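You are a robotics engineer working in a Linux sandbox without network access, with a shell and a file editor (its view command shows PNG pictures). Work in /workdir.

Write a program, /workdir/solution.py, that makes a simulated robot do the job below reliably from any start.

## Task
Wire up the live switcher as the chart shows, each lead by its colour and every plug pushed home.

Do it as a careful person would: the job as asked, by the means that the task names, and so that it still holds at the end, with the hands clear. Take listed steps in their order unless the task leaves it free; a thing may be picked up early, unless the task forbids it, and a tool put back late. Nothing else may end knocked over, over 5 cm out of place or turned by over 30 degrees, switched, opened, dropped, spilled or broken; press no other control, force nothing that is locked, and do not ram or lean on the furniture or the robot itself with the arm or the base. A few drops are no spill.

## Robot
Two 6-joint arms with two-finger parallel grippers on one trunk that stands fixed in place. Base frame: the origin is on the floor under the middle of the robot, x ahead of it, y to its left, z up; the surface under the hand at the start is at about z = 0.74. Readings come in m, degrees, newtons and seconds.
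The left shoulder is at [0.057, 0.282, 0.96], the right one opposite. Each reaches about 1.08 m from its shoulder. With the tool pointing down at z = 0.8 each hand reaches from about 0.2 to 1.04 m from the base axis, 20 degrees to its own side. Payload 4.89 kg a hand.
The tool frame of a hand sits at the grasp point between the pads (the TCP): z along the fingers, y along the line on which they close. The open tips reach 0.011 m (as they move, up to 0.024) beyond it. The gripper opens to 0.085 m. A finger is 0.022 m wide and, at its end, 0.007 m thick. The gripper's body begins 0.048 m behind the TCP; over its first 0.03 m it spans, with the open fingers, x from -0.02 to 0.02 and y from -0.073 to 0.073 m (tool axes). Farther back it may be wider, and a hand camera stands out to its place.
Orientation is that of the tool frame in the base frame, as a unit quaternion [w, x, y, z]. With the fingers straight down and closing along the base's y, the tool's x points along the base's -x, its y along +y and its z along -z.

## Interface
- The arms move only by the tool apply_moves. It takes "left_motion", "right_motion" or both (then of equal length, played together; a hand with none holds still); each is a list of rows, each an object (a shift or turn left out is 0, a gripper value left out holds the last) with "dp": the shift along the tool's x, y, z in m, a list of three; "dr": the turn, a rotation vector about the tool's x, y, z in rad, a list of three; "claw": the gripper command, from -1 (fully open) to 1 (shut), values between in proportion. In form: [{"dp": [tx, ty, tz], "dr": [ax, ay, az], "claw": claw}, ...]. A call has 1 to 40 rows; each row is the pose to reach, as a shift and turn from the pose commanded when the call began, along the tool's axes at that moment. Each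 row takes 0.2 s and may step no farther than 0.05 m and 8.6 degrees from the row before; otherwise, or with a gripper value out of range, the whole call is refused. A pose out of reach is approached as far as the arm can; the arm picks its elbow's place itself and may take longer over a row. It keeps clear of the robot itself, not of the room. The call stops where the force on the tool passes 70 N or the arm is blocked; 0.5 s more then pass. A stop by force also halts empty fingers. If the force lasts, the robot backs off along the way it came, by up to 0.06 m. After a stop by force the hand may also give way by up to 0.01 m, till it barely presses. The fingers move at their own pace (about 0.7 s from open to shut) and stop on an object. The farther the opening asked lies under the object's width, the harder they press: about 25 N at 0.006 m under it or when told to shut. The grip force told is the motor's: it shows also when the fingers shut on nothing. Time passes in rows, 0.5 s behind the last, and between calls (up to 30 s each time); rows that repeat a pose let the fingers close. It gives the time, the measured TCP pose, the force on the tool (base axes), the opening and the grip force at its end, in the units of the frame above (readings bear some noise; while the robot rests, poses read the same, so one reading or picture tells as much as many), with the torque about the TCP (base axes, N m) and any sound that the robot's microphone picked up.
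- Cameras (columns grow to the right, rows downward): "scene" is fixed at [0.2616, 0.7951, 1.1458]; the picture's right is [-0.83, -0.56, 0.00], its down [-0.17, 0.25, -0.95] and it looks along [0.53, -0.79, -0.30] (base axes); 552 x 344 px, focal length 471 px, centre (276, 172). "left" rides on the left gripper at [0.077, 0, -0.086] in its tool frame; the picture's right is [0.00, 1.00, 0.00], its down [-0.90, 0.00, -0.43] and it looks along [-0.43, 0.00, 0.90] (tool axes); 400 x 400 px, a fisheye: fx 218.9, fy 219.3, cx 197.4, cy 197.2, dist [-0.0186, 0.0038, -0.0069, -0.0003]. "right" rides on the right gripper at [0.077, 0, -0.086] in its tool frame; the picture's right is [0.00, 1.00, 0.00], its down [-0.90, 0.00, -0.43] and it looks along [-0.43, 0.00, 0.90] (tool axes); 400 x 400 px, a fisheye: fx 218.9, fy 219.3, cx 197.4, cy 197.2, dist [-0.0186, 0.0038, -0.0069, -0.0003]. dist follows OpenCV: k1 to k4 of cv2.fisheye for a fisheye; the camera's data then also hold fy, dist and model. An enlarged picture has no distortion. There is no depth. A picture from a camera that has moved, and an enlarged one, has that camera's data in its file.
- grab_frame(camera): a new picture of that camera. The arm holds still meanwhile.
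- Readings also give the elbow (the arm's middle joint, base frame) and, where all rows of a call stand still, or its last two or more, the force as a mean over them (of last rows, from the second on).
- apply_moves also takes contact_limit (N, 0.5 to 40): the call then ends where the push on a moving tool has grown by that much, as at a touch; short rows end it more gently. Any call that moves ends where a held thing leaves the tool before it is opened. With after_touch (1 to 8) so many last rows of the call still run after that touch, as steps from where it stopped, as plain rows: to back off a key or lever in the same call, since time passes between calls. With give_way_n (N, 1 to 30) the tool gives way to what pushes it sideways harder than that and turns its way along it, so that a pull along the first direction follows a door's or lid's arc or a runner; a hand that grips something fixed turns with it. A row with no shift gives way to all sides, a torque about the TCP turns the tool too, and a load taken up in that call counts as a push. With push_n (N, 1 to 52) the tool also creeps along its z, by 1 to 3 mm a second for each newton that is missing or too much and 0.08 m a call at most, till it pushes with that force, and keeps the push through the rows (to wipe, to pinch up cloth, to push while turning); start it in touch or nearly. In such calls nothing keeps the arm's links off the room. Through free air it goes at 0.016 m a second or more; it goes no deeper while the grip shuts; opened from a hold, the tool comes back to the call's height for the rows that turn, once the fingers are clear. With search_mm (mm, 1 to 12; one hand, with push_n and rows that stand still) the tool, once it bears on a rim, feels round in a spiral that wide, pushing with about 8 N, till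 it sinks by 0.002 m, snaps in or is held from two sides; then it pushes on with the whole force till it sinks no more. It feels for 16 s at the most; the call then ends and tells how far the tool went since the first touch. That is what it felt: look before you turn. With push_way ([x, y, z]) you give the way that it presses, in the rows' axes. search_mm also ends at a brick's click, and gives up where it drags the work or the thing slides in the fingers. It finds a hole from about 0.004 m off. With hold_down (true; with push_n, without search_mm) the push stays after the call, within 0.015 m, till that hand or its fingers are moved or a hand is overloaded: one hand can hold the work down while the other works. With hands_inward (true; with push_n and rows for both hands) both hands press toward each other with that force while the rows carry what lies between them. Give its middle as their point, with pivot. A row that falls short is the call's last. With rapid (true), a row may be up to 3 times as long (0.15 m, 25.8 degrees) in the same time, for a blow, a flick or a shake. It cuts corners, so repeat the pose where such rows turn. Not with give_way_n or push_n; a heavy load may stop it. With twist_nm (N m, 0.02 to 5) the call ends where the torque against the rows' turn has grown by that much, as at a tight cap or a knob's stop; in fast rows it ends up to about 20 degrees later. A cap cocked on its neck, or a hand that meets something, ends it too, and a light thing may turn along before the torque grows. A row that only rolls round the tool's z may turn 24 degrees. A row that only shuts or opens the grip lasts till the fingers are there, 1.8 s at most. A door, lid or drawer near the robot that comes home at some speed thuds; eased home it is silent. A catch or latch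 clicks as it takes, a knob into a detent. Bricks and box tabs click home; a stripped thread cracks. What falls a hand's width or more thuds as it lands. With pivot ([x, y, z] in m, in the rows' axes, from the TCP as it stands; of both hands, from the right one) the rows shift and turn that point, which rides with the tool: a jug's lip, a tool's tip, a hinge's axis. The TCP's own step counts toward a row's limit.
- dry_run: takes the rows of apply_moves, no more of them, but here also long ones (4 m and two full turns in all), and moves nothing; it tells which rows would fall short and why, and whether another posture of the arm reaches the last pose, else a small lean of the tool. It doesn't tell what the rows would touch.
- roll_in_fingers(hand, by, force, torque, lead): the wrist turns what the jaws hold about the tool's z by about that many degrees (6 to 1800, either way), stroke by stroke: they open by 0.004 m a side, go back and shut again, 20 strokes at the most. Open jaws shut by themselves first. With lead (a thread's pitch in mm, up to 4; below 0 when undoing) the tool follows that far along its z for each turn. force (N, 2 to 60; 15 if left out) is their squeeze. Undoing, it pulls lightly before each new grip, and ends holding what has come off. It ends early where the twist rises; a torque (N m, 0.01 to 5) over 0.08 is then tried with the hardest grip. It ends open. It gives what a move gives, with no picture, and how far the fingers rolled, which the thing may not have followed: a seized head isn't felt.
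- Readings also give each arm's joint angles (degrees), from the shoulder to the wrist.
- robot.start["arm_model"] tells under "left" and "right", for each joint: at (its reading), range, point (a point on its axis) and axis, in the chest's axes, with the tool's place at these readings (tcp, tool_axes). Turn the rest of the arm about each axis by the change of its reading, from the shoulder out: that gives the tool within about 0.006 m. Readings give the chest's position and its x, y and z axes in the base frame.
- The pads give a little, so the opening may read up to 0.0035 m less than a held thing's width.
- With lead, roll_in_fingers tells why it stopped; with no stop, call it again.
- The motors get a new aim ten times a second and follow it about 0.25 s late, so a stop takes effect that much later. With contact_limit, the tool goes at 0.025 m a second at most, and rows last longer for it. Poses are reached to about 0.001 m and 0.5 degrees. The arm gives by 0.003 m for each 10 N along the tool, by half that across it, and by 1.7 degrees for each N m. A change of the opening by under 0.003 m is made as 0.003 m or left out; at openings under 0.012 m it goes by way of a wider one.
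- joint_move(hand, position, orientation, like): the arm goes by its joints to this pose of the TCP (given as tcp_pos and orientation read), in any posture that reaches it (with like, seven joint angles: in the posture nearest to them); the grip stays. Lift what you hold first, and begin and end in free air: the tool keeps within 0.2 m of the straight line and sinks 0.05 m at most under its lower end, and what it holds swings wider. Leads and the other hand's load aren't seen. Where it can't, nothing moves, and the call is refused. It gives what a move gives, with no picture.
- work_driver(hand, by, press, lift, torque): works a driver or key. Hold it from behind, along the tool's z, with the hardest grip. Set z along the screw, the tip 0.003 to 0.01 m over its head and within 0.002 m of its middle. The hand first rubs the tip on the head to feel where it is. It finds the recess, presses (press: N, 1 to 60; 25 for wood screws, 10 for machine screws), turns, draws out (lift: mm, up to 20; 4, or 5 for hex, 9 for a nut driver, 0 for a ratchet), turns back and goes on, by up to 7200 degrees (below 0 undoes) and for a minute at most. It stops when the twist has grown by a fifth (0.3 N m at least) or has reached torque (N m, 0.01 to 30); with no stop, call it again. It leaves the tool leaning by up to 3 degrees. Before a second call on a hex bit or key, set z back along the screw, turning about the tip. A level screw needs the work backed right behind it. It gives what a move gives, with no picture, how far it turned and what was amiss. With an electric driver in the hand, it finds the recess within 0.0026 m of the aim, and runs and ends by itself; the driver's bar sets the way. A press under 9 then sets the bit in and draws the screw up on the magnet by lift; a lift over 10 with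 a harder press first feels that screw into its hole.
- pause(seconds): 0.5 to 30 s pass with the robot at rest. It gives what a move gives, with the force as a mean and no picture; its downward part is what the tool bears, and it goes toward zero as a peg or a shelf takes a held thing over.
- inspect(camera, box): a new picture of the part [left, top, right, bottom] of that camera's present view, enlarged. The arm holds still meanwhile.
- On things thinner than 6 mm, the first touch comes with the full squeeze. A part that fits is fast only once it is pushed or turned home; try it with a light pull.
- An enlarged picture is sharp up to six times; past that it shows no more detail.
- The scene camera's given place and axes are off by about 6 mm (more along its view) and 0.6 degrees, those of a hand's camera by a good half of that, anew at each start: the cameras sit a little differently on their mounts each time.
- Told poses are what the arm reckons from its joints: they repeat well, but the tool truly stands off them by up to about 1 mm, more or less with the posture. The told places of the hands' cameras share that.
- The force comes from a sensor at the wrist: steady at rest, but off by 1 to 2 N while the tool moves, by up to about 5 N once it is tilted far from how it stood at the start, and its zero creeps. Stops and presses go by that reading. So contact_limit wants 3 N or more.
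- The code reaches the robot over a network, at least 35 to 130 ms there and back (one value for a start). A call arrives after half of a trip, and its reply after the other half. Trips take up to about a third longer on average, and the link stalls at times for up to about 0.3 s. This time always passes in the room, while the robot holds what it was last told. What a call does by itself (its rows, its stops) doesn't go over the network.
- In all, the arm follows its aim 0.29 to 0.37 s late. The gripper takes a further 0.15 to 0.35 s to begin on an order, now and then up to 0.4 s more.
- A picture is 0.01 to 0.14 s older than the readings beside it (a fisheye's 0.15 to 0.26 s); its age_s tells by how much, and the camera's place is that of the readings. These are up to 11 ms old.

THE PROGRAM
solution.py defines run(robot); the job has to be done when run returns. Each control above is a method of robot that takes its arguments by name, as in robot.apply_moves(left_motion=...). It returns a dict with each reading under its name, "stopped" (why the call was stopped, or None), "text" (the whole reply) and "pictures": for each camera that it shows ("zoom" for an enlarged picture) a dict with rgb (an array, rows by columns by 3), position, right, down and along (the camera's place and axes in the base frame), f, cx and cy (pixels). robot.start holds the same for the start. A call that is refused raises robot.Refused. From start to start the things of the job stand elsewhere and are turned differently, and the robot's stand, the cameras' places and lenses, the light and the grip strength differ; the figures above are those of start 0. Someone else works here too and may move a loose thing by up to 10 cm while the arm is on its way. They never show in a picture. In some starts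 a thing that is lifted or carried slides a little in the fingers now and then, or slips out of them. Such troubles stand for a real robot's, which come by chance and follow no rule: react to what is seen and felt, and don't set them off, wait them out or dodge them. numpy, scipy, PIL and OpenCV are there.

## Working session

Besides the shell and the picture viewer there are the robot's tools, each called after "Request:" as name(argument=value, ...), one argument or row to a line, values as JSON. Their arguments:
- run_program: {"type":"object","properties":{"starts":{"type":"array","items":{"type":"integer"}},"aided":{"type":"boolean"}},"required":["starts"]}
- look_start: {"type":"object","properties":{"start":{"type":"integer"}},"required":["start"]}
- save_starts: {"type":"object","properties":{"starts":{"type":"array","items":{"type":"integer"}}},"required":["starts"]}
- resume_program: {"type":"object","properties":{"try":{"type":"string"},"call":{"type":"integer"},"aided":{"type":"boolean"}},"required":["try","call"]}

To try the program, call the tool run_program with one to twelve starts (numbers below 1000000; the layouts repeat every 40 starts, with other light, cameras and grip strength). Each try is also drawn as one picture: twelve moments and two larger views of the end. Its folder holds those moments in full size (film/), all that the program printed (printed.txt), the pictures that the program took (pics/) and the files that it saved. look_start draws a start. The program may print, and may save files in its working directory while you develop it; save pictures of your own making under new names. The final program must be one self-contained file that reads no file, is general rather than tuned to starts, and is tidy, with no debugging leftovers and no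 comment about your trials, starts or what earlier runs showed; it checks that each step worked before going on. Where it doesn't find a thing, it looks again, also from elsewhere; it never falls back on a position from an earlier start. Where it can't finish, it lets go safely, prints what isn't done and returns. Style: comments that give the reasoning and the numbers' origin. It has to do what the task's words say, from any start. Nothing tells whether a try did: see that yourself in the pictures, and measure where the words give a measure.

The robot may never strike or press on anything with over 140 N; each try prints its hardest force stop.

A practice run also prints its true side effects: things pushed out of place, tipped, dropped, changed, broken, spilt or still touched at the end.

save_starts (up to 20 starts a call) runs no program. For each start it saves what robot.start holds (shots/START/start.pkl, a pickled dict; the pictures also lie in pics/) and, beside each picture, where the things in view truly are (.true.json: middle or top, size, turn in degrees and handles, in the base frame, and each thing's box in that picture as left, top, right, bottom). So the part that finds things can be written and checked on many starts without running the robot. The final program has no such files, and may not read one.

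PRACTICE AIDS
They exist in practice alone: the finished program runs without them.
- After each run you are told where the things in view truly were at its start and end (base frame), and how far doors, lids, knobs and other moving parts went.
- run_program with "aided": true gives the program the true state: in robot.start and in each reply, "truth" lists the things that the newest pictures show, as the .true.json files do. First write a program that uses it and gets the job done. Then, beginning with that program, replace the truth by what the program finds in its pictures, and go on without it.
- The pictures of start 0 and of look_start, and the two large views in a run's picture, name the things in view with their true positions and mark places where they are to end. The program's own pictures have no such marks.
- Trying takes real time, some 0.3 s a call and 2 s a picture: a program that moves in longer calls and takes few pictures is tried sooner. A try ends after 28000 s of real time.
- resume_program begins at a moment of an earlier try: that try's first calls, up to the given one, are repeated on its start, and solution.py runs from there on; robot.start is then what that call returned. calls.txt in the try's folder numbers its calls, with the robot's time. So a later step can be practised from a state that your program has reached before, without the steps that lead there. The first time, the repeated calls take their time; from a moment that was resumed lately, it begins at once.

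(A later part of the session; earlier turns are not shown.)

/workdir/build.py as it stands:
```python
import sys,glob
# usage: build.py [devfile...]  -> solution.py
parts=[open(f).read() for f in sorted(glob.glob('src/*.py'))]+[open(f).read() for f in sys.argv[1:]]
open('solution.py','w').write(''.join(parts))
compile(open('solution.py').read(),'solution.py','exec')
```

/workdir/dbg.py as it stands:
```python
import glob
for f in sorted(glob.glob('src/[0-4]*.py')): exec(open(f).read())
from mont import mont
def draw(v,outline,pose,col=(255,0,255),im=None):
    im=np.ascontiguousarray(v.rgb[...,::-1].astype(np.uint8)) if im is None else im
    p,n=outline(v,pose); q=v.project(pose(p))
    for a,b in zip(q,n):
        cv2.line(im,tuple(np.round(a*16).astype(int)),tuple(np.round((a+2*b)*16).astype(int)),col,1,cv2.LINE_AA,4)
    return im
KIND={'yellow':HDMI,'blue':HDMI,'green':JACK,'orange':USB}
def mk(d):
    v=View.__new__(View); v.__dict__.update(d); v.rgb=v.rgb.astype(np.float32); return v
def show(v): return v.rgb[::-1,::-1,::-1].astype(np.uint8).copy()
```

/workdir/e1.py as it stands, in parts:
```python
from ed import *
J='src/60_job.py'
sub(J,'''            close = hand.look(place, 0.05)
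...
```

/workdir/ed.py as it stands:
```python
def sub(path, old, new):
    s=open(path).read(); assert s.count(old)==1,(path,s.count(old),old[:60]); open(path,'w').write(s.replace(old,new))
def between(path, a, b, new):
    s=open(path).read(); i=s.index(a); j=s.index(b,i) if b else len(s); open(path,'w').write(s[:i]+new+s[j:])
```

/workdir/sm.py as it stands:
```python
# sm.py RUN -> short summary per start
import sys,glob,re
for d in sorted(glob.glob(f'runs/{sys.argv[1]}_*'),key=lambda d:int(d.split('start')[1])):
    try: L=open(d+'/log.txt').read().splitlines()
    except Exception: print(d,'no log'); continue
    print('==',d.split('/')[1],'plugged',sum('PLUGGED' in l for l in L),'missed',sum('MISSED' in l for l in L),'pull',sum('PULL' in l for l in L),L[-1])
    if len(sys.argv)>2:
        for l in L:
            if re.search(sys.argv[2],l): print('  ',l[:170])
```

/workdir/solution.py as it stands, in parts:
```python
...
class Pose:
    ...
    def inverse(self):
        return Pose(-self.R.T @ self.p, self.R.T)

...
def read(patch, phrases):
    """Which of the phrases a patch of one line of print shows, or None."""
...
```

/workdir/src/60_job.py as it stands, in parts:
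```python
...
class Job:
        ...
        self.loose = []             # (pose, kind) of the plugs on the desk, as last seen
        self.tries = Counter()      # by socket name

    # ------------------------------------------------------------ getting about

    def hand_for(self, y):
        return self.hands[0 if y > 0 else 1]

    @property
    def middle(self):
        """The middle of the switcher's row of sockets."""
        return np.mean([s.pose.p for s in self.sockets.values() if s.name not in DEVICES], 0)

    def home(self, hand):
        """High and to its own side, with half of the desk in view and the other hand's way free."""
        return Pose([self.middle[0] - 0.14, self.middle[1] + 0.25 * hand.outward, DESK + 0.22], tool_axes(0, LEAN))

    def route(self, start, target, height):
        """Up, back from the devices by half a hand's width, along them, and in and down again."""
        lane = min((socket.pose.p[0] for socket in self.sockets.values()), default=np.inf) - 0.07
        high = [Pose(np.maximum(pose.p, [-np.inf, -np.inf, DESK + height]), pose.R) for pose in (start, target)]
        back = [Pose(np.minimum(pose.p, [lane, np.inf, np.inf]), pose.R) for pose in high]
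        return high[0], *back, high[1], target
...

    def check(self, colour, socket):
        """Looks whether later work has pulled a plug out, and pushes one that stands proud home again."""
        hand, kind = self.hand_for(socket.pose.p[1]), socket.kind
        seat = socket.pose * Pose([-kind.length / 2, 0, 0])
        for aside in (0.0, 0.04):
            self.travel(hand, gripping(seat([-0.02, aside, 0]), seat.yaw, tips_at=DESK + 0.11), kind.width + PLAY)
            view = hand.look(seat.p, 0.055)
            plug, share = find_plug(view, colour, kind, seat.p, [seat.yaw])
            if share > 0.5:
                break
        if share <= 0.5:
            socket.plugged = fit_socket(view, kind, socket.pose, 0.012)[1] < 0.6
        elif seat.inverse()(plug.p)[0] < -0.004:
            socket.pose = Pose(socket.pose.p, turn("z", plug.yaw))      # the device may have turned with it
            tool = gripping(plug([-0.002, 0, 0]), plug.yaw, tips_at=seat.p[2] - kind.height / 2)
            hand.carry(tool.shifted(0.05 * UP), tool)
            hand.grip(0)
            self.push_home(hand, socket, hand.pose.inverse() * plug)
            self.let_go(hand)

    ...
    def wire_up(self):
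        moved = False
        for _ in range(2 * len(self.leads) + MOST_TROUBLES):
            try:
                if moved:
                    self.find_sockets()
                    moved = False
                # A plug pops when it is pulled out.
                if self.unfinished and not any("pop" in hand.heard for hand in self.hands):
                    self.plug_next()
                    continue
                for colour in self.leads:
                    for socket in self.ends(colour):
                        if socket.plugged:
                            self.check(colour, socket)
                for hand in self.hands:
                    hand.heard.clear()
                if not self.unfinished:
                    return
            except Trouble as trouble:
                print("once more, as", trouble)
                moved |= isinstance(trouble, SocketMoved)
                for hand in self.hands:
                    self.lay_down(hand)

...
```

View /workdir/v/a.png

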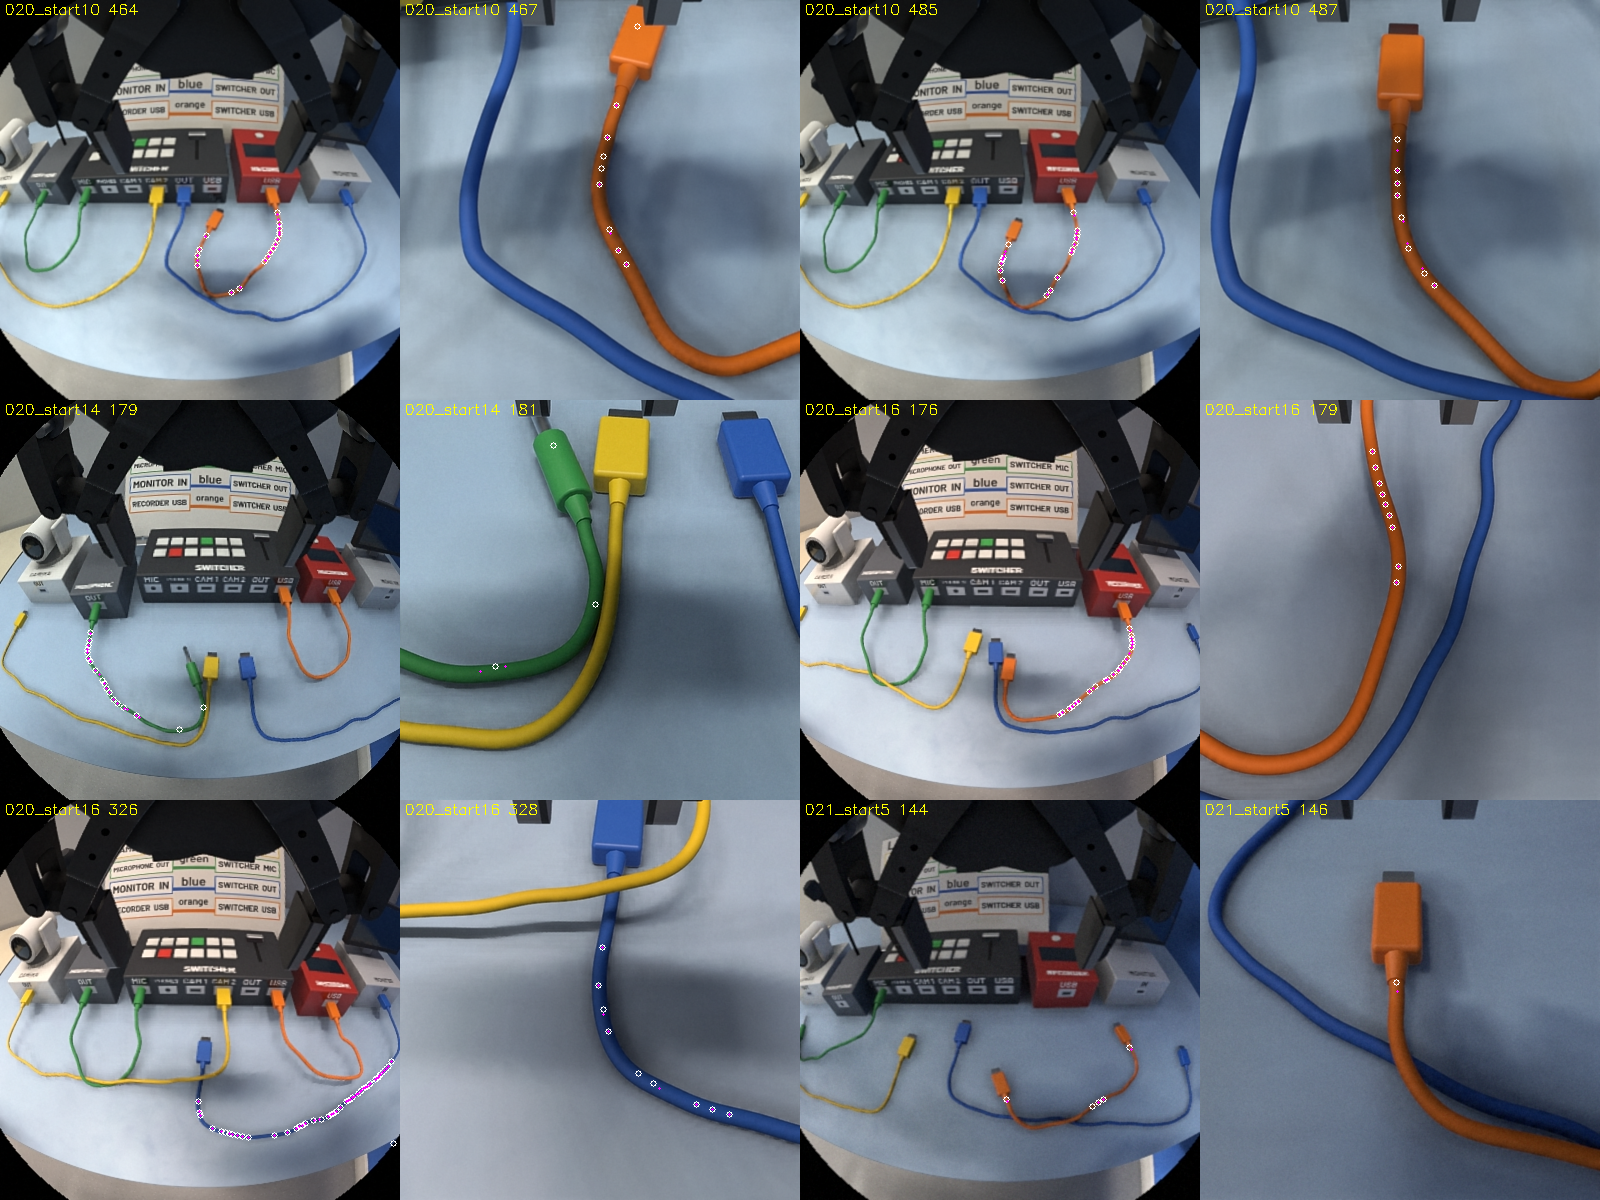

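```bash
cd /workdir && python3 - <<'E'
from ed import *
J='src/60_job.py'
sub(J,'''                # A plug pops when it is pulled out.
                if self.unfinished and not any("pop" in hand.heard for hand in self.hands):
''','''                if self.unfinished and not self.popped:
''')
sub(J,'''    def check(self, colour, socket):
''','''    @property
    def popped(self):
        """A plug pops when it is pulled out of its latch."""
        return any("pop" in hand.heard for hand in self.hands)

    def check(self, colour, socket):
''')
sub(J,'''        elif seat.inverse()(plug.p)[0] < -0.004:
''','''        # The seat was reckoned under load and lies up to 0.004 m too deep; after a pop, any doubt counts.
        elif seat.inverse()(plug.p)[0] < (-0.0015 if self.popped else -0.005):
''')
E
python3 build.py dev/log.py && python3 -c "import ast;ast.parse(open('solution.py').read())"
```

```text
(no output)
```

Request:
run_program(
  starts=[10,5,0,3,8,13,15,17,18,19,20,21],
)

```text
start 10: the program ran to its end; ended at 1576 s after 795 calls; force stops 0; side effects: none; picture: runs/022_start10/film.png
truly, at the start (base frame, m): yellow lead middle [0.684, 0.255, 0.744]; yellow plug middle [0.835, 0.426, 0.746], turned -100.0 degrees; yellow plug middle [0.764, 0.042, 0.746], turned -100.0 degrees; green lead middle [0.658, 0.192, 0.743]; green plug middle [0.716, 0.309, 0.747], turned -80.0 degrees; green plug middle [0.751, 0.102, 0.747], turned -80.0 degrees; blue lead middle [0.659, -0.275, 0.744]; blue plug middle [0.768, -0.083, 0.747], turned -92.0 degrees; blue plug middle [0.748, -0.472, 0.746], turned -92.0 degrees; orange lead middle [0.704, -0.113, 0.743]; orange plug middle [0.801, -0.036, 0.745], turned -109.0 degrees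; orange plug middle [0.732, -0.234, 0.745], turned -109.0 degrees; recorder middle [0.885, -0.218, 0.775], turned -91.0 degrees; monitor middle [0.919, -0.37, 0.842], turned -90.0 degrees; remote camera middle [0.92, 0.315, 0.817], turned -90.0 degrees
truly, at the end (base frame, m): yellow lead middle [0.71, 0.138, 0.756]; yellow plug middle [0.834, 0.314, 0.78], turned -90.0 degrees; yellow plug middle [0.834, -0.042, 0.779], turned -90.0 degrees; green lead middle [0.754, 0.117, 0.764]; green plug middle [0.844, 0.181, 0.78], turned -93.0 degrees; green plug middle [0.845, 0.084, 0.78], turned -90.0 degrees; blue lead middle [0.707, -0.225, 0.758]; blue plug middle [0.834, -0.083, 0.78], turned -91.0 degrees; blue plug middle [0.833, -0.37, 0.78], turned -90.0 degrees; orange lead middle [0.734, -0.158, 0.768]; orange plug middle [0.834, -0.124, 0.78], turned -93.0 degrees; orange plug middle [0.802, -0.215, 0.78], turned -91.0 degrees; recorder middle [0.888, -0.218, 0.775], turned -92.0 degrees; desk microphone middle [0.919, 0.178, 0.872], turned -92.0 degrees; remote camera middle [0.92, 0.315, 0.817], turned -90.0 degrees; monitor middle [0.919, -0.37, 0.842], turned -90.0 degrees
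once more, as the green plug is no longer between the fingers
once more, as the left hand was stopped in row 24 (left hand): the force on the tool changed by as much as was asked
once more, as the left hand was stopped in row 20 (left hand): the force on the tool changed by as much as was asked
once more, as the left hand was stopped in row 22 (left hand): the force on the tool changed by as much as was asked
once more, as the left hand was stopped in row 21 (left hand): the force on the tool changed by as much as was asked
once more, as the left hand was stopped in row 22 (left hand): the force on the tool changed by as much as was asked
once more, as the left hand was stopped in row 20 (left hand): the force on the tool changed by as much as was asked
once more, as the left hand was stopped in row 20 (left hand): the force on the tool changed by as much as was asked
once more, as the left hand was stopped in row 22 (left hand): the force on the tool changed by as much as was asked
once more, as the left hand was stopped in row 21 (left hand): the force on the tool changed by as much as was asked
once more, as the jaws shut to 0.0007 m instead of 0.0050 m
once more, as the left hand was stopped in row 21 (left hand): the force on the tool changed by as much as was asked
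once more, as the left hand was stopped in row 21 (left hand): the force on the tool changed by as much as was asked
once more, as the left hand was stopped in row 23 (left hand): the force on the tool changed by as much as was asked
once more, as the left hand was stopped in row 21 (left hand): the force on the tool changed by as much as was asked
once more, as the jaws shut to 0.0000 m instead of 0.0050 m
once more, as the left hand was stopped in row 22 (left hand): the force on the tool changed by as much as was asked
once more, as the left hand was stopped in row 22 (left hand): the force on the tool changed by as much as was asked
once more, as the left hand was stopped in row 19 (left hand): the force on the tool changed by as much as was asked
done: every plug is home

start 5: the program ran to its end; ended at 1595 s after 792 calls; force stops 0; side effects: none; picture: runs/022_start5/film.png
truly, at the start (base frame, m): yellow lead middle [0.681, 0.229, 0.743]; yellow plug middle [0.809, 0.4, 0.746], turned -101.0 degrees; yellow plug middle [0.761, 0.024, 0.746], turned -101.0 degrees; green lead middle [0.703, 0.26, 0.743]; green plug middle [0.799, 0.35, 0.747], turned -99.0 degrees; green plug middle [0.758, 0.143, 0.747], turned -100.0 degrees; blue lead middle [0.663, -0.241, 0.743]; blue plug middle [0.79, -0.062, 0.746], turned -100.0 degrees; blue plug middle [0.723, -0.447, 0.746], turned -98.0 degrees; orange lead middle [0.685, -0.242, 0.745]; orange plug middle [0.71, -0.121, 0.746], turned -71.0 degrees; orange plug middle [0.783, -0.322, 0.745], turned -74.0 degrees; monitor middle [0.919, -0.37, 0.842], turned -90.0 degrees; desk microphone middle [0.888, 0.173, 0.872], turned -88.0 degrees; remote camera middle [0.919, 0.307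, 0.817], turned -88.0 degrees; recorder middle [0.913, -0.222, 0.775], turned -89.0 degrees
truly, at the end (base frame, m): yellow lead middle [0.723, 0.129, 0.757]; yellow plug middle [0.833, 0.305, 0.78], turned -89.0 degrees; yellow plug middle [0.834, -0.042, 0.78], turned -90.0 degrees; green lead middle [0.751, 0.11, 0.779]; green plug middle [0.845, 0.169, 0.78], turned -91.0 degrees; green plug middle [0.845, 0.084, 0.78], turned -89.0 degrees; blue lead middle [0.707, -0.227, 0.757]; blue plug middle [0.834, -0.084, 0.78], turned -91.0 degrees; blue plug middle [0.834, -0.371, 0.78], turned -90.0 degrees; orange lead middle [0.747, -0.17, 0.767]; orange plug middle [0.834, -0.125, 0.78], turned -93.0 degrees; orange plug middle [0.83, -0.223, 0.78], turned -89.0 degrees; remote camera middle [0.919, 0.307, 0.817], turned -88.0 degrees; recorder middle [0.916, -0.221, 0.775], turned -89.0 degrees; desk microphone middle [0.921, 0.169, 0.872], turned -90.0 degrees; monitor middle [0.92, -0.37, 0.842], turned -90.0 degrees
once more, as the left hand was stopped in row 3 (left hand): the force on the tool changed by as much as was asked
once more, as the left hand was stopped in row 15 (left hand): the force on the tool changed by as much as was asked
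once more, as the left hand was stopped in row 19 (left hand): the force on the tool changed by as much as was asked
once more, as the left hand was stopped in row 20 (left hand): the force on the tool changed by as much as was asked
once more, as the left hand was stopped in row 18 (left hand): the force on the tool changed by as much as was asked
once more, as the left hand was stopped in row 14 (left hand): the force on the tool changed by as much as was asked
once more, as the left hand was stopped in row 13 (left hand): the force on the tool changed by as much as was asked
once more, as the left hand was stopped in row 15 (left hand): the force on the tool changed by as much as was asked
once more, as the left hand was stopped in row 15 (left hand): the force on the tool changed by as much as was asked
once more, as the left hand was stopped in row 15 (left hand): the force on the tool changed by as much as was asked
once more, as the left hand was stopped in row 14 (left hand): the force on the tool changed by as much as was asked
once more, as the left hand was stopped in row 15 (left hand): the force on the tool changed by as much as was asked
once more, as the left hand was stopped in row 14 (left hand): the force on the tool changed by as much as was asked
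once more, as the left hand was stopped in row 15 (left hand): the force on the tool changed by as much as was asked
once more, as the left hand was stopped in row 14 (left hand): the force on the tool changed by as much as was asked
once more, as the left hand was stopped in row 15 (left hand): the force on the tool changed by as much as was asked
once more, as the left hand was stopped in row 15 (left hand): the force on the tool changed by as much as was asked
done: every plug is home

start 0: the program ran to its end; ended at 482 s after 273 calls; force stops 0; side effects: none; picture: runs/022_start0/film.png
truly, at the start (base frame, m): yellow lead middle [0.72, 0.262, 0.743]; yellow plug middle [0.843, 0.443, 0.746], turned -97.0 degrees; yellow plug middle [0.792, 0.056, 0.746], turned -97.0 degrees; green lead middle [0.66, 0.249, 0.744]; green plug middle [0.749, 0.338, 0.747], turned -101.0 degrees; green plug middle [0.723, 0.132, 0.747], turned -101.0 degrees; blue lead middle [0.65, -0.238, 0.743]; blue plug middle [0.694, -0.024, 0.746], turned -74.0 degrees; blue plug middle [0.799, -0.399, 0.746], turned -75.0 degrees; orange lead middle [0.679, -0.197, 0.743]; orange plug middle [0.772, -0.116, 0.745], turned -108.0 degrees; orange plug middle [0.712, -0.318, 0.745], turned -108.0 degrees; desk microphone middle [0.897, 0.172, 0.872], turned -86.0 degrees; remote camera middle [0.92, 0.315, 0.817], turned -90.0 degrees; recorder middle [0.909, -0.223, 0.775], turned -92.0 degrees; monitor middle [0.919, -0.37, 0.842], turned -90.0 degrees
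truly, at the end (base frame, m): yellow lead middle [0.723, 0.136, 0.757]; yellow plug middle [0.834, 0.314, 0.78], turned -90.0 degrees; yellow plug middle [0.834, -0.042, 0.78], turned -90.0 degrees; green lead middle [0.742, 0.117, 0.764]; green plug middle [0.832, 0.167, 0.78], turned -87.0 degrees; green plug middle [0.845, 0.084, 0.78], turned -90.0 degrees; blue lead middle [0.707, -0.225, 0.758]; blue plug middle [0.834, -0.083, 0.78], turned -90.0 degrees; blue plug middle [0.833, -0.371, 0.78], turned -90.0 degrees; orange lead middle [0.744, -0.166, 0.767]; orange plug middle [0.834, -0.125, 0.78], turned -91.0 degrees; orange plug middle [0.826, -0.22, 0.78], turned -92.0 degrees; desk microphone middle [0.907, 0.171, 0.872], turned -86.0 degrees; recorder middle [0.912, -0.223, 0.775], turned -92.0 degrees; remote camera middle [0.92, 0.315, 0.817], turned -90.0 degrees; monitor middle [0.919, -0.37, 0.842], turned -90.0 degrees
done: every plug is home

start 3: the program ran to its end; ended at 586 s after 315 calls; force stops 0; side effects: none; picture: runs/022_start3/film.png
truly, at the start (base frame, m): yellow lead middle [0.73, 0.214, 0.743]; yellow plug middle [0.862, 0.387, 0.746], turned -101.0 degrees; yellow plug middle [0.787, 0.007, 0.746], turned -99.0 degrees; green lead middle [0.713, 0.136, 0.748]; green plug middle [0.748, 0.267, 0.748], turned -65.0 degrees; green plug middle [0.817, 0.07, 0.747], turned -62.0 degrees; blue lead middle [0.65, -0.298, 0.743]; blue plug middle [0.759, -0.109, 0.746], turned -93.0 degrees; blue plug middle [0.736, -0.498, 0.746], turned -93.0 degrees; orange lead middle [0.701, -0.347, 0.743]; orange plug middle [0.735, -0.227, 0.745], turned -74.0 degrees; orange plug middle [0.795, -0.429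, 0.745], turned -74.0 degrees; monitor middle [0.92, -0.42, 0.842], turned -90.0 degrees; recorder middle [0.92, -0.275, 0.775], turned -90.0 degrees
truly, at the end (base frame, m): yellow lead middle [0.724, 0.088, 0.755]; yellow plug middle [0.835, 0.265, 0.78], turned -90.0 degrees; yellow plug middle [0.834, -0.091, 0.78], turned -90.0 degrees; green lead middle [0.747, 0.075, 0.768]; green plug middle [0.845, 0.12, 0.78], turned -90.0 degrees; green plug middle [0.845, 0.035, 0.78], turned -89.0 degrees; blue lead middle [0.707, -0.275, 0.758]; blue plug middle [0.834, -0.133, 0.78], turned -90.0 degrees; blue plug middle [0.835, -0.42, 0.78], turned -90.0 degrees; orange lead middle [0.749, -0.223, 0.767]; orange plug middle [0.834, -0.175, 0.78], turned -91.0 degrees; orange plug middle [0.835, -0.275, 0.78], turned -90.0 degrees; desk microphone middle [0.92, 0.121, 0.872], turned -90.0 degrees; remote camera middle [0.92, 0.265, 0.817], turned -90.0 degrees; recorder middle [0.92, -0.275, 0.775], turned -90.0 degrees; monitor middle [0.92, -0.42, 0.842], turned -90.0 degrees
done: every plug is home

start 8: the program ran to its end; ended at 1226 s after 685 calls; force stops 0; side effects: none; picture: runs/022_start8/film.png
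truly, at the start (base frame, m): yellow lead middle [0.763, 0.217, 0.744]; yellow plug middle [0.887, 0.391, 0.746], turned -98.0 degrees; yellow plug middle [0.847, 0.024, 0.746], turned -91.0 degrees; green lead middle [0.749, 0.187, 0.745]; green plug middle [0.863, 0.237, 0.747], turned -123.0 degrees; green plug middle [0.776, 0.066, 0.747], turned -110.0 degrees; blue lead middle [0.68, -0.27, 0.743]; blue plug middle [0.812, -0.096, 0.746], turned -101.0 degrees; blue plug middle [0.741, -0.479, 0.746], turned -100.0 degrees; orange lead middle [0.74, -0.311, 0.743]; orange plug middle [0.799, -0.202, 0.745], turned -86.0 degrees; orange plug middle [0.812, -0.411, 0.745], turned -86.0 degrees; monitor middle [0.969, -0.42, 0.842], turned -90.0 degrees
truly, at the end (base frame, m): yellow lead middle [0.78, 0.096, 0.758]; yellow plug middle [0.884, 0.264, 0.78], turned -90.0 degrees; yellow plug middle [0.884, -0.091, 0.78], turned -90.0 degrees; green lead middle [0.802, 0.064, 0.766]; green plug middle [0.894, 0.124, 0.78], turned -89.0 degrees; green plug middle [0.895, 0.034, 0.78], turned -89.0 degrees; blue lead middle [0.757, -0.275, 0.758]; blue plug middle [0.884, -0.133, 0.78], turned -90.0 degrees; blue plug middle [0.884, -0.42, 0.78], turned -90.0 degrees; orange lead middle [0.798, -0.218, 0.767]; orange plug middle [0.884, -0.175, 0.78], turned -92.0 degrees; orange plug middle [0.884, -0.267, 0.78], turned -90.0 degrees; desk microphone middle [0.969, 0.125, 0.872], turned -89.0 degrees; remote camera middle [0.97, 0.265, 0.817], turned -90.0 degrees; recorder middle [0.97, -0.268, 0.775], turned -90.0 degrees; monitor middle [0.97, -0.42, 0.842], turned -90.0 degrees
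once more, as the green plug is no longer between the fingers
once more, as the left hand was stopped in row 21 (left hand): the force on the tool changed by as much as was asked
once more, as the left hand was stopped in row 17 (left hand): the force on the tool changed by as much as was asked
once more, as the left hand was stopped in row 21 (left hand): the force on the tool changed by as much as was asked
once more, as the left hand was stopped in row 22 (left hand): the force on the tool changed by as much as was asked
once more, as the socket MICROPHONE OUT isn't where it was
once more, as the right hand was stopped in row 13 (right hand): the force on the tool changed by as much as was asked
done: every plug is home

start 13: the program ran to its end; ended at 560 s after 324 calls; force stops 0; side effects: none; picture: runs/022_start13/film.png
truly, at the start (base frame, m): yellow lead middle [0.699, 0.219, 0.743]; yellow plug middle [0.796, 0.414, 0.746], turned -91.0 degrees; yellow plug middle [0.798, 0.025, 0.746], turned -91.0 degrees; green lead middle [0.701, 0.136, 0.745]; green plug middle [0.674, 0.256, 0.748], turned -44.0 degrees; green plug middle [0.827, 0.142, 0.747], turned -32.0 degrees; blue lead middle [0.678, -0.228, 0.743]; blue plug middle [0.784, -0.038, 0.746], turned -93.0 degrees; blue plug middle [0.766, -0.428, 0.746], turned -93.0 degrees; orange lead middle [0.702, -0.245, 0.743]; orange plug middle [0.777, -0.147, 0.745], turned -95.0 degrees; orange plug middle [0.758, -0.356, 0.745], turned -95.0 degrees
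truly, at the end (base frame, m): yellow lead middle [0.723, 0.136, 0.757]; yellow plug middle [0.834, 0.314, 0.78], turned -90.0 degrees; yellow plug middle [0.834, -0.041, 0.78], turned -90.0 degrees; green lead middle [0.748, 0.131, 0.769]; green plug middle [0.845, 0.18, 0.78], turned -90.0 degrees; green plug middle [0.845, 0.084, 0.78], turned -90.0 degrees; blue lead middle [0.698, -0.219, 0.758]; blue plug middle [0.834, -0.083, 0.78], turned -90.0 degrees; blue plug middle [0.817, -0.37, 0.78], turned -94.0 degrees; orange lead middle [0.749, -0.173, 0.767]; orange plug middle [0.834, -0.125, 0.78], turned -91.0 degrees; orange plug middle [0.834, -0.226, 0.78], turned -90.0 degrees; monitor middle [0.903, -0.375, 0.842], turned -94.0 degrees; desk microphone middle [0.921, 0.179, 0.872], turned -90.0 degrees; remote camera middle [0.92, 0.315, 0.817], turned -90.0 degrees; recorder middle [0.92, -0.225, 0.775], turned -90.0 degrees
done: every plug is home

start 15: the program ran to its end; ended at 917 s after 508 calls; force stops 0; side effects: none; picture: runs/022_start15/film.png
truly, at the start (base frame, m): yellow lead middle [0.621, 0.191, 0.743]; yellow plug middle [0.757, 0.362, 0.746], turned -102.0 degrees; yellow plug middle [0.677, -0.02, 0.746], turned -102.0 degrees; green lead middle [0.67, 0.18, 0.743]; green plug middle [0.752, 0.281, 0.747], turned -93.0 degrees; green plug middle [0.741, 0.071, 0.747], turned -93.0 degrees; blue lead middle [0.653, -0.214, 0.743]; blue plug middle [0.783, -0.023, 0.746], turned -94.0 degrees; blue plug middle [0.754, -0.412, 0.746], turned -94.0 degrees; orange lead middle [0.67, -0.182, 0.743]; orange plug middle [0.765, -0.102, 0.745], turned -108.0 degrees; orange plug middle [0.7, -0.302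, 0.745], turned -108.0 degrees
truly, at the end (base frame, m): yellow lead middle [0.742, 0.108, 0.768]; yellow plug middle [0.832, 0.31, 0.78], turned -76.0 degrees; yellow plug middle [0.834, -0.041, 0.78], turned -90.0 degrees; green lead middle [0.749, 0.132, 0.768]; green plug middle [0.845, 0.179, 0.78], turned -90.0 degrees; green plug middle [0.845, 0.085, 0.78], turned -90.0 degrees; blue lead middle [0.696, -0.227, 0.758]; blue plug middle [0.834, -0.083, 0.78], turned -90.0 degrees; blue plug middle [0.831, -0.37, 0.78], turned -93.0 degrees; orange lead middle [0.742, -0.163, 0.767]; orange plug middle [0.834, -0.124, 0.78], turned -92.0 degrees; orange plug middle [0.82, -0.215, 0.78], turned -90.0 degrees; recorder middle [0.906, -0.216, 0.775], turned -90.0 degrees; desk microphone middle [0.92, 0.18, 0.872], turned -90.0 degrees; remote camera middle [0.92, 0.315, 0.817], turned -90.0 degrees; monitor middle [0.917, -0.375, 0.842], turned -93.0 degrees
once more, as the green plug is no longer between the fingers
once more, as the left hand was stopped in row 28 (left hand): the force on the tool changed by as much as was asked
once more, as the left hand was stopped in row 25 (left hand): the force on the tool changed by as much as was asked
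once more, as the socket MICROPHONE OUT isn't where it was
done: every plug is home

start 17: the program ran to its end; ended at 508 s after 288 calls; force stops 0; side effects: none; picture: runs/022_start17/film.png
truly, at the start (base frame, m): yellow lead middle [0.61, 0.188, 0.743]; yellow plug middle [0.729, 0.371, 0.746], turned -96.0 degrees; yellow plug middle [0.687, -0.017, 0.746], turned -96.0 degrees; green lead middle [0.694, 0.136, 0.743]; green plug middle [0.763, 0.246, 0.747], turned -86.0 degrees; green plug middle [0.778, 0.037, 0.747], turned -86.0 degrees; blue lead middle [0.663, -0.294, 0.743]; blue plug middle [0.729, -0.085, 0.746], turned -81.0 degrees; blue plug middle [0.793, -0.47, 0.746], turned -81.0 degrees; orange lead middle [0.69, -0.251, 0.743]; orange plug middle [0.785, -0.173, 0.745], turned -109.0 degrees; orange plug middle [0.719, -0.373, 0.745], turned -110.0 degrees; monitor middle [0.906, -0.374, 0.842], turned -90.0 degrees; recorder middle [0.919, -0.225, 0.775], turned -90.0 degrees; remote camera middle [0.917, 0.321, 0.817], turned -89.0 degrees
truly, at the end (base frame, m): yellow lead middle [0.723, 0.137, 0.757]; yellow plug middle [0.832, 0.319, 0.78], turned -89.0 degrees; yellow plug middle [0.834, -0.041, 0.78], turned -90.0 degrees; green lead middle [0.745, 0.123, 0.769]; green plug middle [0.841, 0.176, 0.78], turned -84.0 degrees; green plug middle [0.845, 0.084, 0.78], turned -89.0 degrees; blue lead middle [0.701, -0.224, 0.758]; blue plug middle [0.834, -0.083, 0.78], turned -90.0 degrees; blue plug middle [0.821, -0.373, 0.78], turned -90.0 degrees; orange lead middle [0.748, -0.173, 0.769]; orange plug middle [0.834, -0.125, 0.78], turned -91.0 degrees; orange plug middle [0.834, -0.225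, 0.78], turned -90.0 degrees; desk microphone middle [0.916, 0.184, 0.872], turned -84.0 degrees; monitor middle [0.906, -0.374, 0.842], turned -90.0 degrees; remote camera middle [0.918, 0.321, 0.817], turned -89.0 degrees; recorder middle [0.92, -0.225, 0.775], turned -90.0 degrees
done: every plug is home

start 18: the program ran to its end; ended at 534 s after 302 calls; force stops 0; side effects: none; picture: runs/022_start18/film.png
truly, at the start (base frame, m): yellow lead middle [0.625, 0.194, 0.743]; yellow plug middle [0.686, 0.404, 0.746], turned -79.0 degrees; yellow plug middle [0.758, 0.021, 0.746], turned -79.0 degrees; green lead middle [0.675, 0.219, 0.743]; green plug middle [0.756, 0.321, 0.747], turned -92.0 degrees; green plug middle [0.748, 0.111, 0.747], turned -92.0 degrees; blue lead middle [0.616, -0.229, 0.743]; blue plug middle [0.76, -0.064, 0.746], turned -104.0 degrees; blue plug middle [0.663, -0.442, 0.746], turned -104.0 degrees; orange lead middle [0.686, -0.244, 0.743]; orange plug middle [0.75, -0.137, 0.745], turned -89.0 degrees; orange plug middle [0.755, -0.347, 0.745], turned -89.0 degrees; monitor middle [0.919, -0.37, 0.842], turned -90.0 degrees; recorder middle [0.919, -0.225, 0.775], turned -90.0 degrees
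truly, at the end (base frame, m): yellow lead middle [0.72, 0.134, 0.758]; yellow plug middle [0.831, 0.308, 0.78], turned -92.0 degrees; yellow plug middle [0.834, -0.041, 0.78], turned -90.0 degrees; green lead middle [0.748, 0.131, 0.768]; green plug middle [0.845, 0.18, 0.78], turned -90.0 degrees; green plug middle [0.845, 0.085, 0.78], turned -90.0 degrees; blue lead middle [0.707, -0.224, 0.758]; blue plug middle [0.834, -0.083, 0.78], turned -90.0 degrees; blue plug middle [0.834, -0.37, 0.78], turned -90.0 degrees; orange lead middle [0.748, -0.173, 0.768]; orange plug middle [0.834, -0.124, 0.78], turned -91.0 degrees; orange plug middle [0.834, -0.225, 0.78], turned -90.0 degrees; remote camera middle [0.917, 0.305, 0.817], turned -92.0 degrees; desk microphone middle [0.921, 0.18, 0.872], turned -90.0 degrees; recorder middle [0.92, -0.225, 0.775], turned -90.0 degrees; monitor middle [0.92, -0.37, 0.842], turned -90.0 degrees
done: every plug is home

start 19: the program ran to its end; ended at 519 s after 288 calls; force stops 0; side effects: none; picture: runs/022_start19/film.png
truly, at the start (base frame, m): yellow lead middle [0.588, 0.135, 0.724]; yellow plug middle [0.686, 0.326, 0.748], turned -87.0 degrees; yellow plug middle [0.684, -0.06, 0.748], turned -95.0 degrees; green lead middle [0.716, 0.142, 0.743]; green plug middle [0.788, 0.25, 0.747], turned -88.0 degrees; green plug middle [0.797, 0.04, 0.747], turned -88.0 degrees; blue lead middle [0.69, -0.352, 0.744]; blue plug middle [0.783, -0.156, 0.746], turned -91.0 degrees; blue plug middle [0.784, -0.546, 0.746], turned -90.0 degrees; orange lead middle [0.69, -0.31, 0.744]; orange plug middle [0.742, -0.205, 0.746], turned -89.0 degrees; orange plug middle [0.771, -0.404, 0.745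], turned -83.0 degrees; desk microphone middle [0.885, 0.133, 0.872], turned -84.0 degrees
truly, at the end (base frame, m): yellow lead middle [0.724, 0.086, 0.757]; yellow plug middle [0.835, 0.265, 0.78], turned -90.0 degrees; yellow plug middle [0.834, -0.092, 0.78], turned -90.0 degrees; green lead middle [0.735, 0.065, 0.769]; green plug middle [0.818, 0.125, 0.78], turned -84.0 degrees; green plug middle [0.845, 0.034, 0.78], turned -90.0 degrees; blue lead middle [0.714, -0.293, 0.756]; blue plug middle [0.834, -0.133, 0.78], turned -90.0 degrees; blue plug middle [0.834, -0.421, 0.78], turned -90.0 degrees; orange lead middle [0.744, -0.217, 0.763]; orange plug middle [0.834, -0.175, 0.78], turned -91.0 degrees; orange plug middle [0.823, -0.267, 0.78], turned -91.0 degrees; desk microphone middle [0.893, 0.133, 0.872], turned -84.0 degrees; recorder middle [0.909, -0.269, 0.775], turned -91.0 degrees; remote camera middle [0.921, 0.265, 0.817], turned -90.0 degrees; monitor middle [0.92, -0.42, 0.842], turned -90.0 degrees
done: every plug is home

start 20: the program ran to its end; ended at 510 s after 282 calls; force stops 0; side effects: none; picture: runs/022_start20/film.png
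truly, at the start (base frame, m): yellow lead middle [0.706, 0.177, 0.743]; yellow plug middle [0.85, 0.342, 0.746], turned -103.0 degrees; yellow plug middle [0.76, -0.037, 0.746], turned -104.0 degrees; green lead middle [0.707, 0.149, 0.743]; green plug middle [0.796, 0.243, 0.747], turned -98.0 degrees; green plug middle [0.767, 0.035, 0.747], turned -97.0 degrees; blue lead middle [0.664, -0.283, 0.743]; blue plug middle [0.747, -0.081, 0.746], turned -86.0 degrees; blue plug middle [0.776, -0.47, 0.746], turned -86.0 degrees; orange lead middle [0.743, -0.26, 0.743]; orange plug middle [0.844, -0.187, 0.745], turned -112.0 degrees; orange plug middle [0.765, -0.382, 0.745], turned -112.0 degrees; monitor middle [0.969, -0.42, 0.842], turned -90.0 degrees
truly, at the end (base frame, m): yellow lead middle [0.77, 0.089, 0.757]; yellow plug middle [0.884, 0.264, 0.78], turned -90.0 degrees; yellow plug middle [0.883, -0.087, 0.78], turned -90.0 degrees; green lead middle [0.796, 0.075, 0.767]; green plug middle [0.892, 0.122, 0.78], turned -85.0 degrees; green plug middle [0.895, 0.039, 0.78], turned -90.0 degrees; blue lead middle [0.757, -0.273, 0.758]; blue plug middle [0.882, -0.128, 0.78], turned -91.0 degrees; blue plug middle [0.883, -0.42, 0.78], turned -90.0 degrees; orange lead middle [0.797, -0.222, 0.768]; orange plug middle [0.882, -0.17, 0.78], turned -91.0 degrees; orange plug middle [0.884, -0.275, 0.78], turned -89.0 degrees; desk microphone middle [0.967, 0.128, 0.872], turned -85.0 degrees; remote camera middle [0.97, 0.265, 0.817], turned -90.0 degrees; recorder middle [0.97, -0.275, 0.775], turned -90.0 degrees; monitor middle [0.969, -0.42, 0.842], turned -90.0 degrees
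done: every plug is home

start 21: the program ran to its end; ended at 3761 s after 2191 calls; force stops 0; side effects: none; picture: runs/022_start21/film.png
truly, at the start (base frame, m): yellow lead middle [0.611, 0.119, 0.743]; yellow plug middle [0.705, 0.316, 0.746], turned -89.0 degrees; yellow plug middle [0.713, -0.074, 0.746], turned -89.0 degrees; green lead middle [0.663, 0.137, 0.743]; green plug middle [0.74, 0.241, 0.747], turned -90.0 degrees; green plug middle [0.738, 0.031, 0.747], turned -90.0 degrees; blue lead middle [0.681, -0.291, 0.744]; blue plug middle [0.78, -0.083, 0.746], turned -92.0 degrees; blue plug middle [0.762, -0.473, 0.746], turned -93.0 degrees; orange lead middle [0.686, -0.252, 0.744]; orange plug middle [0.789, -0.185, 0.745], turned -115.0 degrees; orange plug middle [0.704, -0.374, 0.746], turned -113.0 degrees; monitor middle [0.902, -0.425, 0.842], turned -92.0 degrees; recorder middle [0.919, -0.275, 0.775], turned -90.0 degrees; switcher middle [0.919, -0.07, 0.78], turned -90.0 degrees
truly, at the end (base frame, m): yellow lead middle [0.715, 0.083, 0.757]; yellow plug middle [0.834, 0.264, 0.78], turned -90.0 degrees; yellow plug middle [0.811, -0.093, 0.78], turned -85.0 degrees; green lead middle [0.73, 0.089, 0.764]; green plug middle [0.845, 0.13, 0.78], turned -91.0 degrees; green plug middle [0.801, 0.032, 0.78], turned -85.0 degrees; blue lead middle [0.702, -0.314, 0.759]; blue plug middle [0.813, -0.133, 0.78], turned -91.0 degrees; blue plug middle [0.817, -0.422, 0.78], turned -92.0 degrees; orange lead middle [0.74, -0.227, 0.767]; orange plug middle [0.818, -0.176, 0.78], turned -87.0 degrees; orange plug middle [0.834, -0.275, 0.78], turned -89.0 degrees; monitor middle [0.903, -0.425, 0.842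], turned -92.0 degrees; desk microphone middle [0.92, 0.129, 0.872], turned -90.0 degrees; remote camera middle [0.92, 0.265, 0.817], turned -90.0 degrees; recorder middle [0.92, -0.275, 0.775], turned -90.0 degrees
0.0173 m instead of 0.0050 m
once more, as the jaws shut to 0.0163 m instead of 0.0050 m
once more, as the jaws shut to 0.0173 m instead of 0.0050 m
once more, as the jaws shut to 0.0173 m instead of 0.0050 m
once more, as the jaws shut to 0.0163 m instead of 0.0050 m
once more, as the jaws shut to 0.0163 m instead of 0.0050 m
once more, as the jaws shut to 0.0168 m instead of 0.0050 m
once more, as the jaws shut to 0.0163 m instead of 0.0050 m
once more, as the jaws shut to 0.0168 m instead of 0.0050 m
once more, as the jaws shut to 0.0160 m instead of 0.0050 m
once more, as the fingers met something 0.030 m above the desk
once more, as the jaws shut to 0.0168 m instead of 0.0050 m
once more, as the jaws shut to 0.0163 m instead of 0.0050 m
once more, as the jaws shut to 0.0168 m instead of 0.0050 m
once more, as the jaws shut to 0.0168 m instead of 0.0050 m
once more, as the fingers met something 0.033 m above the desk
once more, as the jaws shut to 0.0160 m instead of 0.0050 m
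once more, as the jaws shut to 0.0168 m instead of 0.0050 m
once more, as the jaws shut to 0.0163 m instead of 0.0050 m
once more, as the jaws shut to 0.0173 m instead of 0.0050 m
once more, as the fingers met something 0.032 m above the desk
once more, as the fingers met something 0.034 m above the desk
once more, as the jaws shut to 0.0168 m instead of 0.0050 m
once more, as the jaws shut to 0.0160 m instead of 0.0050 m
once more, as the jaws shut to 0.0163 m instead of 0.0050 m
once more, as the jaws shut to 0.0173 m instead of 0.0050 m
once more, as the fingers met something 0.032 m above the desk
once more, as the jaws shut to 0.0168 m instead of 0.0050 m
once more, as the fingers met something 0.032 m above the desk
once more, as the fingers met something 0.035 m above the desk
once more, as the fingers met something 0.034 m above the desk
once more, as the fingers met something 0.033 m above the desk
once more, as the jaws shut to 0.0168 m instead of 0.0050 m
once more, as the fingers met something 0.026 m above the desk
once more, as the jaws shut to 0.0168 m instead of 0.0050 m
once more, as the jaws shut to 0.0176 m instead of 0.0050 m
once more, as the jaws shut to 0.0168 m instead of 0.0050 m
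once more, as the jaws shut to 0.0163 m instead of 0.0050 m
once more, as the jaws shut to 0.0147 m instead of 0.0050 m
once more, as the jaws shut to 0.0168 m instead of 0.0050 m
once more, as the jaws shut to 0.0173 m instead of 0.0050 m
not done: the green plug at SWITCHER MIC
```

```bash
cd /workdir && python3 sm.py 022; grep -v "held\|socket 0\|socket 1\|touch" runs/022_start10/log.txt | cut -c1-200 | sed -n 4,60p
```

```text
== 022_start0 plugged 8 missed 0 pull 0 [273 t=482] cpu 34
== 022_start3 plugged 8 missed 0 pull 2 [315 t=586] cpu 42
== 022_start5 plugged 10 missed 1 pull 8 [792 t=1595] cpu 83
== 022_start8 plugged 9 missed 4 pull 4 [685 t=1226] cpu 100
== 022_start10 plugged 8 missed 1 pull 8 [795 t=1576] cpu 84
== 022_start13 plugged 8 missed 0 pull 1 [324 t=560] cpu 42
== 022_start15 plugged 8 missed 3 pull 2 [508 t=917] cpu 68
== 022_start17 plugged 8 missed 0 pull 0 [288 t=508] cpu 34
== 022_start18 plugged 8 missed 2 pull 0 [302 t=534] cpu 41
== 022_start19 plugged 8 missed 0 pull 0 [288 t=519] cpu 36
== 022_start20 plugged 8 missed 0 pull 0 [282 t=510] cpu 34
== 022_start21 plugged 7 missed 4 pull 54 [2191 t=3761] cpu 394
[39 t=31] chart yellow CAMERA OUT SWITCHER CAM 2; orange RECORDER USB SWITCHER USB; green MICROPHONE OUT SWITCHER MIC; blue MONITOR IN SWITCHER OUT
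[54 t=43] survey y 0.762 0.042 -11, 0.835 0.425 -10; o 0.798 -0.035 -20, 0.734 -0.234 -19; g 0.740 0.100 10, 0.706 0.307 9; b 0.770 -0.081 -1, 0.751 -0.472 -1
[54 t=43] CHOOSE orange SWITCHER USB (0.7984 -0.0355 0.7441) y-19.8 p0.9 r5.3
[62 t=68]   pinched right 1.4 above, gap 0.0168 (0.7964 -0.0334 0.7667) y161.1 p15.1 r-180.0
[72 t=91]   call {'push_n': 20} [0.8281, -0.1248, 0.8017] [-13.1, -2.0, 2.1] None ['heard: snap']
[72 t=91]   PLUGGED SWITCHER USB (0.8506 -0.1248 0.7800) [9.  0.2 0.2] 0.7deg
[86 t=103] survey y 0.763 0.042 -11, 0.835 0.425 -11; o 0.723 -0.320 -20; g 0.740 0.100 10, 0.705 0.308 9; b 0.778 -0.219 -29, 0.754 -0.478 29
[86 t=103] CHOOSE green SWITCHER MIC (0.7400 0.1001 0.7457) y9.5 p0.0 r0.0
[92 t=123]   pinched left 1.6 above, gap 0.0139 (0.7338 0.0993 0.7669) y-170.5 p15.2 r-179.8
[104 t=147]   call {'push_n': 20} [0.8154, 0.0844, 0.799] [-16.0, 1.8, 5.9] None []
[105 t=149]   call {'push_n': 26} [0.8194, 0.0844, 0.7992] [-24.7, 4.2, 7.6] None []
[106 t=152]   call {'push_n': 32} [0.831, 0.0844, 0.7989] [-30.0, 4.9, 6.9] None ['heard: snap']
[106 t=152]   PLUGGED SWITCHER MIC (0.8537 0.0844 0.7800) [31.2 -0.   0.6] 1.6deg
[120 t=164] survey y 0.762 0.042 -11, 0.835 0.425 -10; o 0.723 -0.320 -21; g 0.710 0.306 39; b 0.778 -0.219 -33, 0.754 -0.478 29
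[120 t=164] CHOOSE blue SWITCHER OUT (0.7777 -0.2185 0.7458) y-32.9 p1.5 r-1.2
[126 t=184]   pinched right 1.3 above, gap 0.0201 (0.7698 -0.2174 0.7666) y151.2 p15.0 r-179.9
[135 t=209]   call {'push_n': 20} [0.8275, -0.083, 0.7983] [-17.9, -4.0, 2.0] None ['heard: snap']
[135 t=209]   PLUGGED SWITCHER OUT (0.8518 -0.0831 0.7800) [ 9.8 -0.4  0.1] 0.8deg
[148 t=221] survey y 0.763 0.042 -11, 0.835 0.425 -10; o 0.724 -0.334 -29; g 0.710 0.306 40; b 0.754 -0.476 -6
[148 t=221] CHOOSE yellow SWITCHER CAM 2 (0.7626 0.0419 0.7447) y-11.4 p1.2 r0.8
[155 t=240]   pinched left 1.0 above, gap 0.0201 (0.7576 0.0439 0.7663) y169.2 p14.9 r179.9
[168 t=268]   call {'push_n': 20} [0.828, -0.0421, 0.8] [-20.7, 5.2, 6.1] None ['heard: snap']
[168 t=268]   PLUGGED SWITCHER CAM 2 (0.8510 -0.0420 0.7800) [ 8.9 -0.2  1.1] 0.7deg
[182 t=283] survey y 0.807 0.395 15; o 0.724 -0.334 -29; g 0.711 0.305 42; b 0.754 -0.475 -6
[182 t=283] CHOOSE orange RECORDER USB (0.7239 -0.3339 0.7448) y-29.1 p0.8 r0.2
[188 t=302]   pinched right 1.4 above, gap 0.0168 (0.7171 -0.3314 0.7667) y150.7 p15.2 r-179.9
[198 t=324]   call {'push_n': 20} [0.7966, -0.215, 0.8018] [-11.3, -0.3, 1.8] None ['heard: snap']
[198 t=324]   PLUGGED RECORDER USB (0.8188 -0.2154 0.7800) [11.3  0.5  0.6] 0.6deg
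[209 t=335] survey y 0.806 0.395 15; g 0.711 0.305 42; b 0.754 -0.476 -8
[209 t=335] CHOOSE green MICROPHONE OUT (0.7109 0.3049 0.7460) y41.5 p-0.3 r-0.0
[216 t=352]   pinched left 6.9 above, gap 0.0135 (0.7068 0.2999 0.7722) y-138.7 p14.9 r-179.9
[229 t=383]   call {'push_n': 20} [0.8115, 0.1859, 0.8058] [-6.1, -0.7, 9.4] None []
[230 t=386]   call {'push_n': 26} [0.8319, 0.1849, 0.805] [-10.4, 1.0, 11.2] None []
[231 t=388]   call {'push_n': 32} [0.8329, 0.1833, 0.8051] [-32.4, 2.6, 13.8] None []
[231 t=388]   MISSED MICROPHONE OUT (0.8825 0.1797 0.7800) [37.  -2.1  3.9] 1.3deg
[234 t=392] TROUBLE the green plug is no longer between the fingers
[245 t=405] survey y 0.789 0.373 18; g 0.777 0.291 11; b 0.755 -0.475 -8
[245 t=405] CHOOSE green MICROPHONE OUT (0.7774 0.2906 0.7465) y11.1 p-0.4 r-0.0
[251 t=421]   pinched left 1.7 above, gap 0.0139 (0.7707 0.2889 0.7670) y-168.6 p14.9 r179.9
[252 t=431]   call {'contact_limit': 6} [0.7629, 0.1801, 0.8287] [0.6, 0.7, 0.4] stopped in row 24 (left hand): the force on the tool changed by as much as was asked; the commanded pose now l []
[252 t=431] TROUBLE the left hand was stopped in row 24 (left hand): the force on the tool changed by as much as was asked
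[265 t=446] survey y 0.790 0.374 18; g 0.743 0.297 27; b 0.754 -0.475 -8
[265 t=446] CHOOSE green MICROPHONE OUT (0.7433 0.2972 0.7464) y26.6 p-0.3 r0.0
[265 t=446] PULL CLEAR
[276 t=469]   pinched left 2.1 above, gap 0.0043 (0.7061 0.2762 0.7674) y-149.9 p15.3 r-179.8
[277 t=477]   call {'contact_limit': 5} [0.754, 0.1772, 0.8253] [-3.2, -0.3, 3.9] stopped in row 20 (left hand): the force on the tool changed by as much as was asked; the commanded pose now l []
[290 t=490] survey y 0.790 0.373 18; g 0.782 0.215 -41; b 0.754 -0.475 -8
[290 t=490] CHOOSE blue MONITOR IN (0.7544 -0.4753 0.7447) y-8.0 p0.0 r2.9
[297 t=508]   pinched right 1.4 above, gap 0.0201 (0.7458 -0.4756 0.7667) y173.1 p14.8 r179.9
[310 t=536]   call {'push_n': 20} [0.8283, -0.37, 0.8003] [-11.3, -1.0, 2.4] None ['heard: snap']
[310 t=536]   PLUGGED MONITOR IN (0.8500 -0.3701 0.7800) [11.  -0.1 -0.4] 0.6deg
[318 t=547] survey y 0.789 0.373 18; g 0.782 0.215 -41
[318 t=547] CHOOSE green MICROPHONE OUT (0.7818 0.2153 0.7459) y-40.5 p0.2 r-0.0
[325 t=563]   pinched left 1.5 above, gap 0.0139 (0.7781 0.2199 0.7668) y139.3 p15.2 r179.9
[326 t=570]   call {'contact_limit': 6} [0.7671, 0.1796, 0.8297] [0.4, 0.6, 1.0] stopped in row 20 (left hand): the force on the tool changed by as much as was asked; the commanded pose now l []
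[326 t=570] TROUBLE the left hand was stopped in row 20 (left hand): the force on the tool changed by as much as was asked
[335 t=586] survey y 0.790 0.374 18; g 0.740 0.268 11
```

```bash
cd /workdir && cat t19.py; python3 t19.py 022_start10 . | tail -3
```

```text
# pictures before each TROUBLE
from dbg import *
import pickle,re,sys,glob
ims=[];L=[]
K={'HDMI':HDMI,'USB':USB,'JACK':JACK}
for r in sorted(glob.glob(f'runs/{sys.argv[1]}_*')):
    V=pickle.load(open(r+'/views.pkl','rb'))
    for l in open(r+'/log.txt'):
        m=re.match(r'\[(\d+) .*TROUBLE (.*)',l)
        if m and re.search(sys.argv[2],m[2]):
            t,n,d,k=[x for x in V if x[1]<=int(m[1]) and x[0] in ('lying','held','cord')][-1]
            v=mk(d); im=draw(v,plug_outline(K[k['kind']]),Pose(*k['pose'])) if 'pose' in k else v.rgb[...,::-1].astype(np.uint8)
            ims.append(im[::-1,::-1].copy()); L.append(f"{r[9:]} {n} {k.get('share',0):.2f} {m[2][-32:]}")
mont(ims,4,'v/a.png',1,L); print(len(ims))Traceback (most recent call last):
  File "/workdir/t19.py", line 14, in <module>
    mont(ims,4,'v/a.png',1,L); print(len(ims))
    ~~~~^^^^^^^^^^^^^^^^^^^^^
  File "/workdir/mont.py", line 5, in mont
    h=max(i.shape[0] for i in ims); w=max(i.shape[1] for i in ims)
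ValueError: max() iterable argument is empty
```

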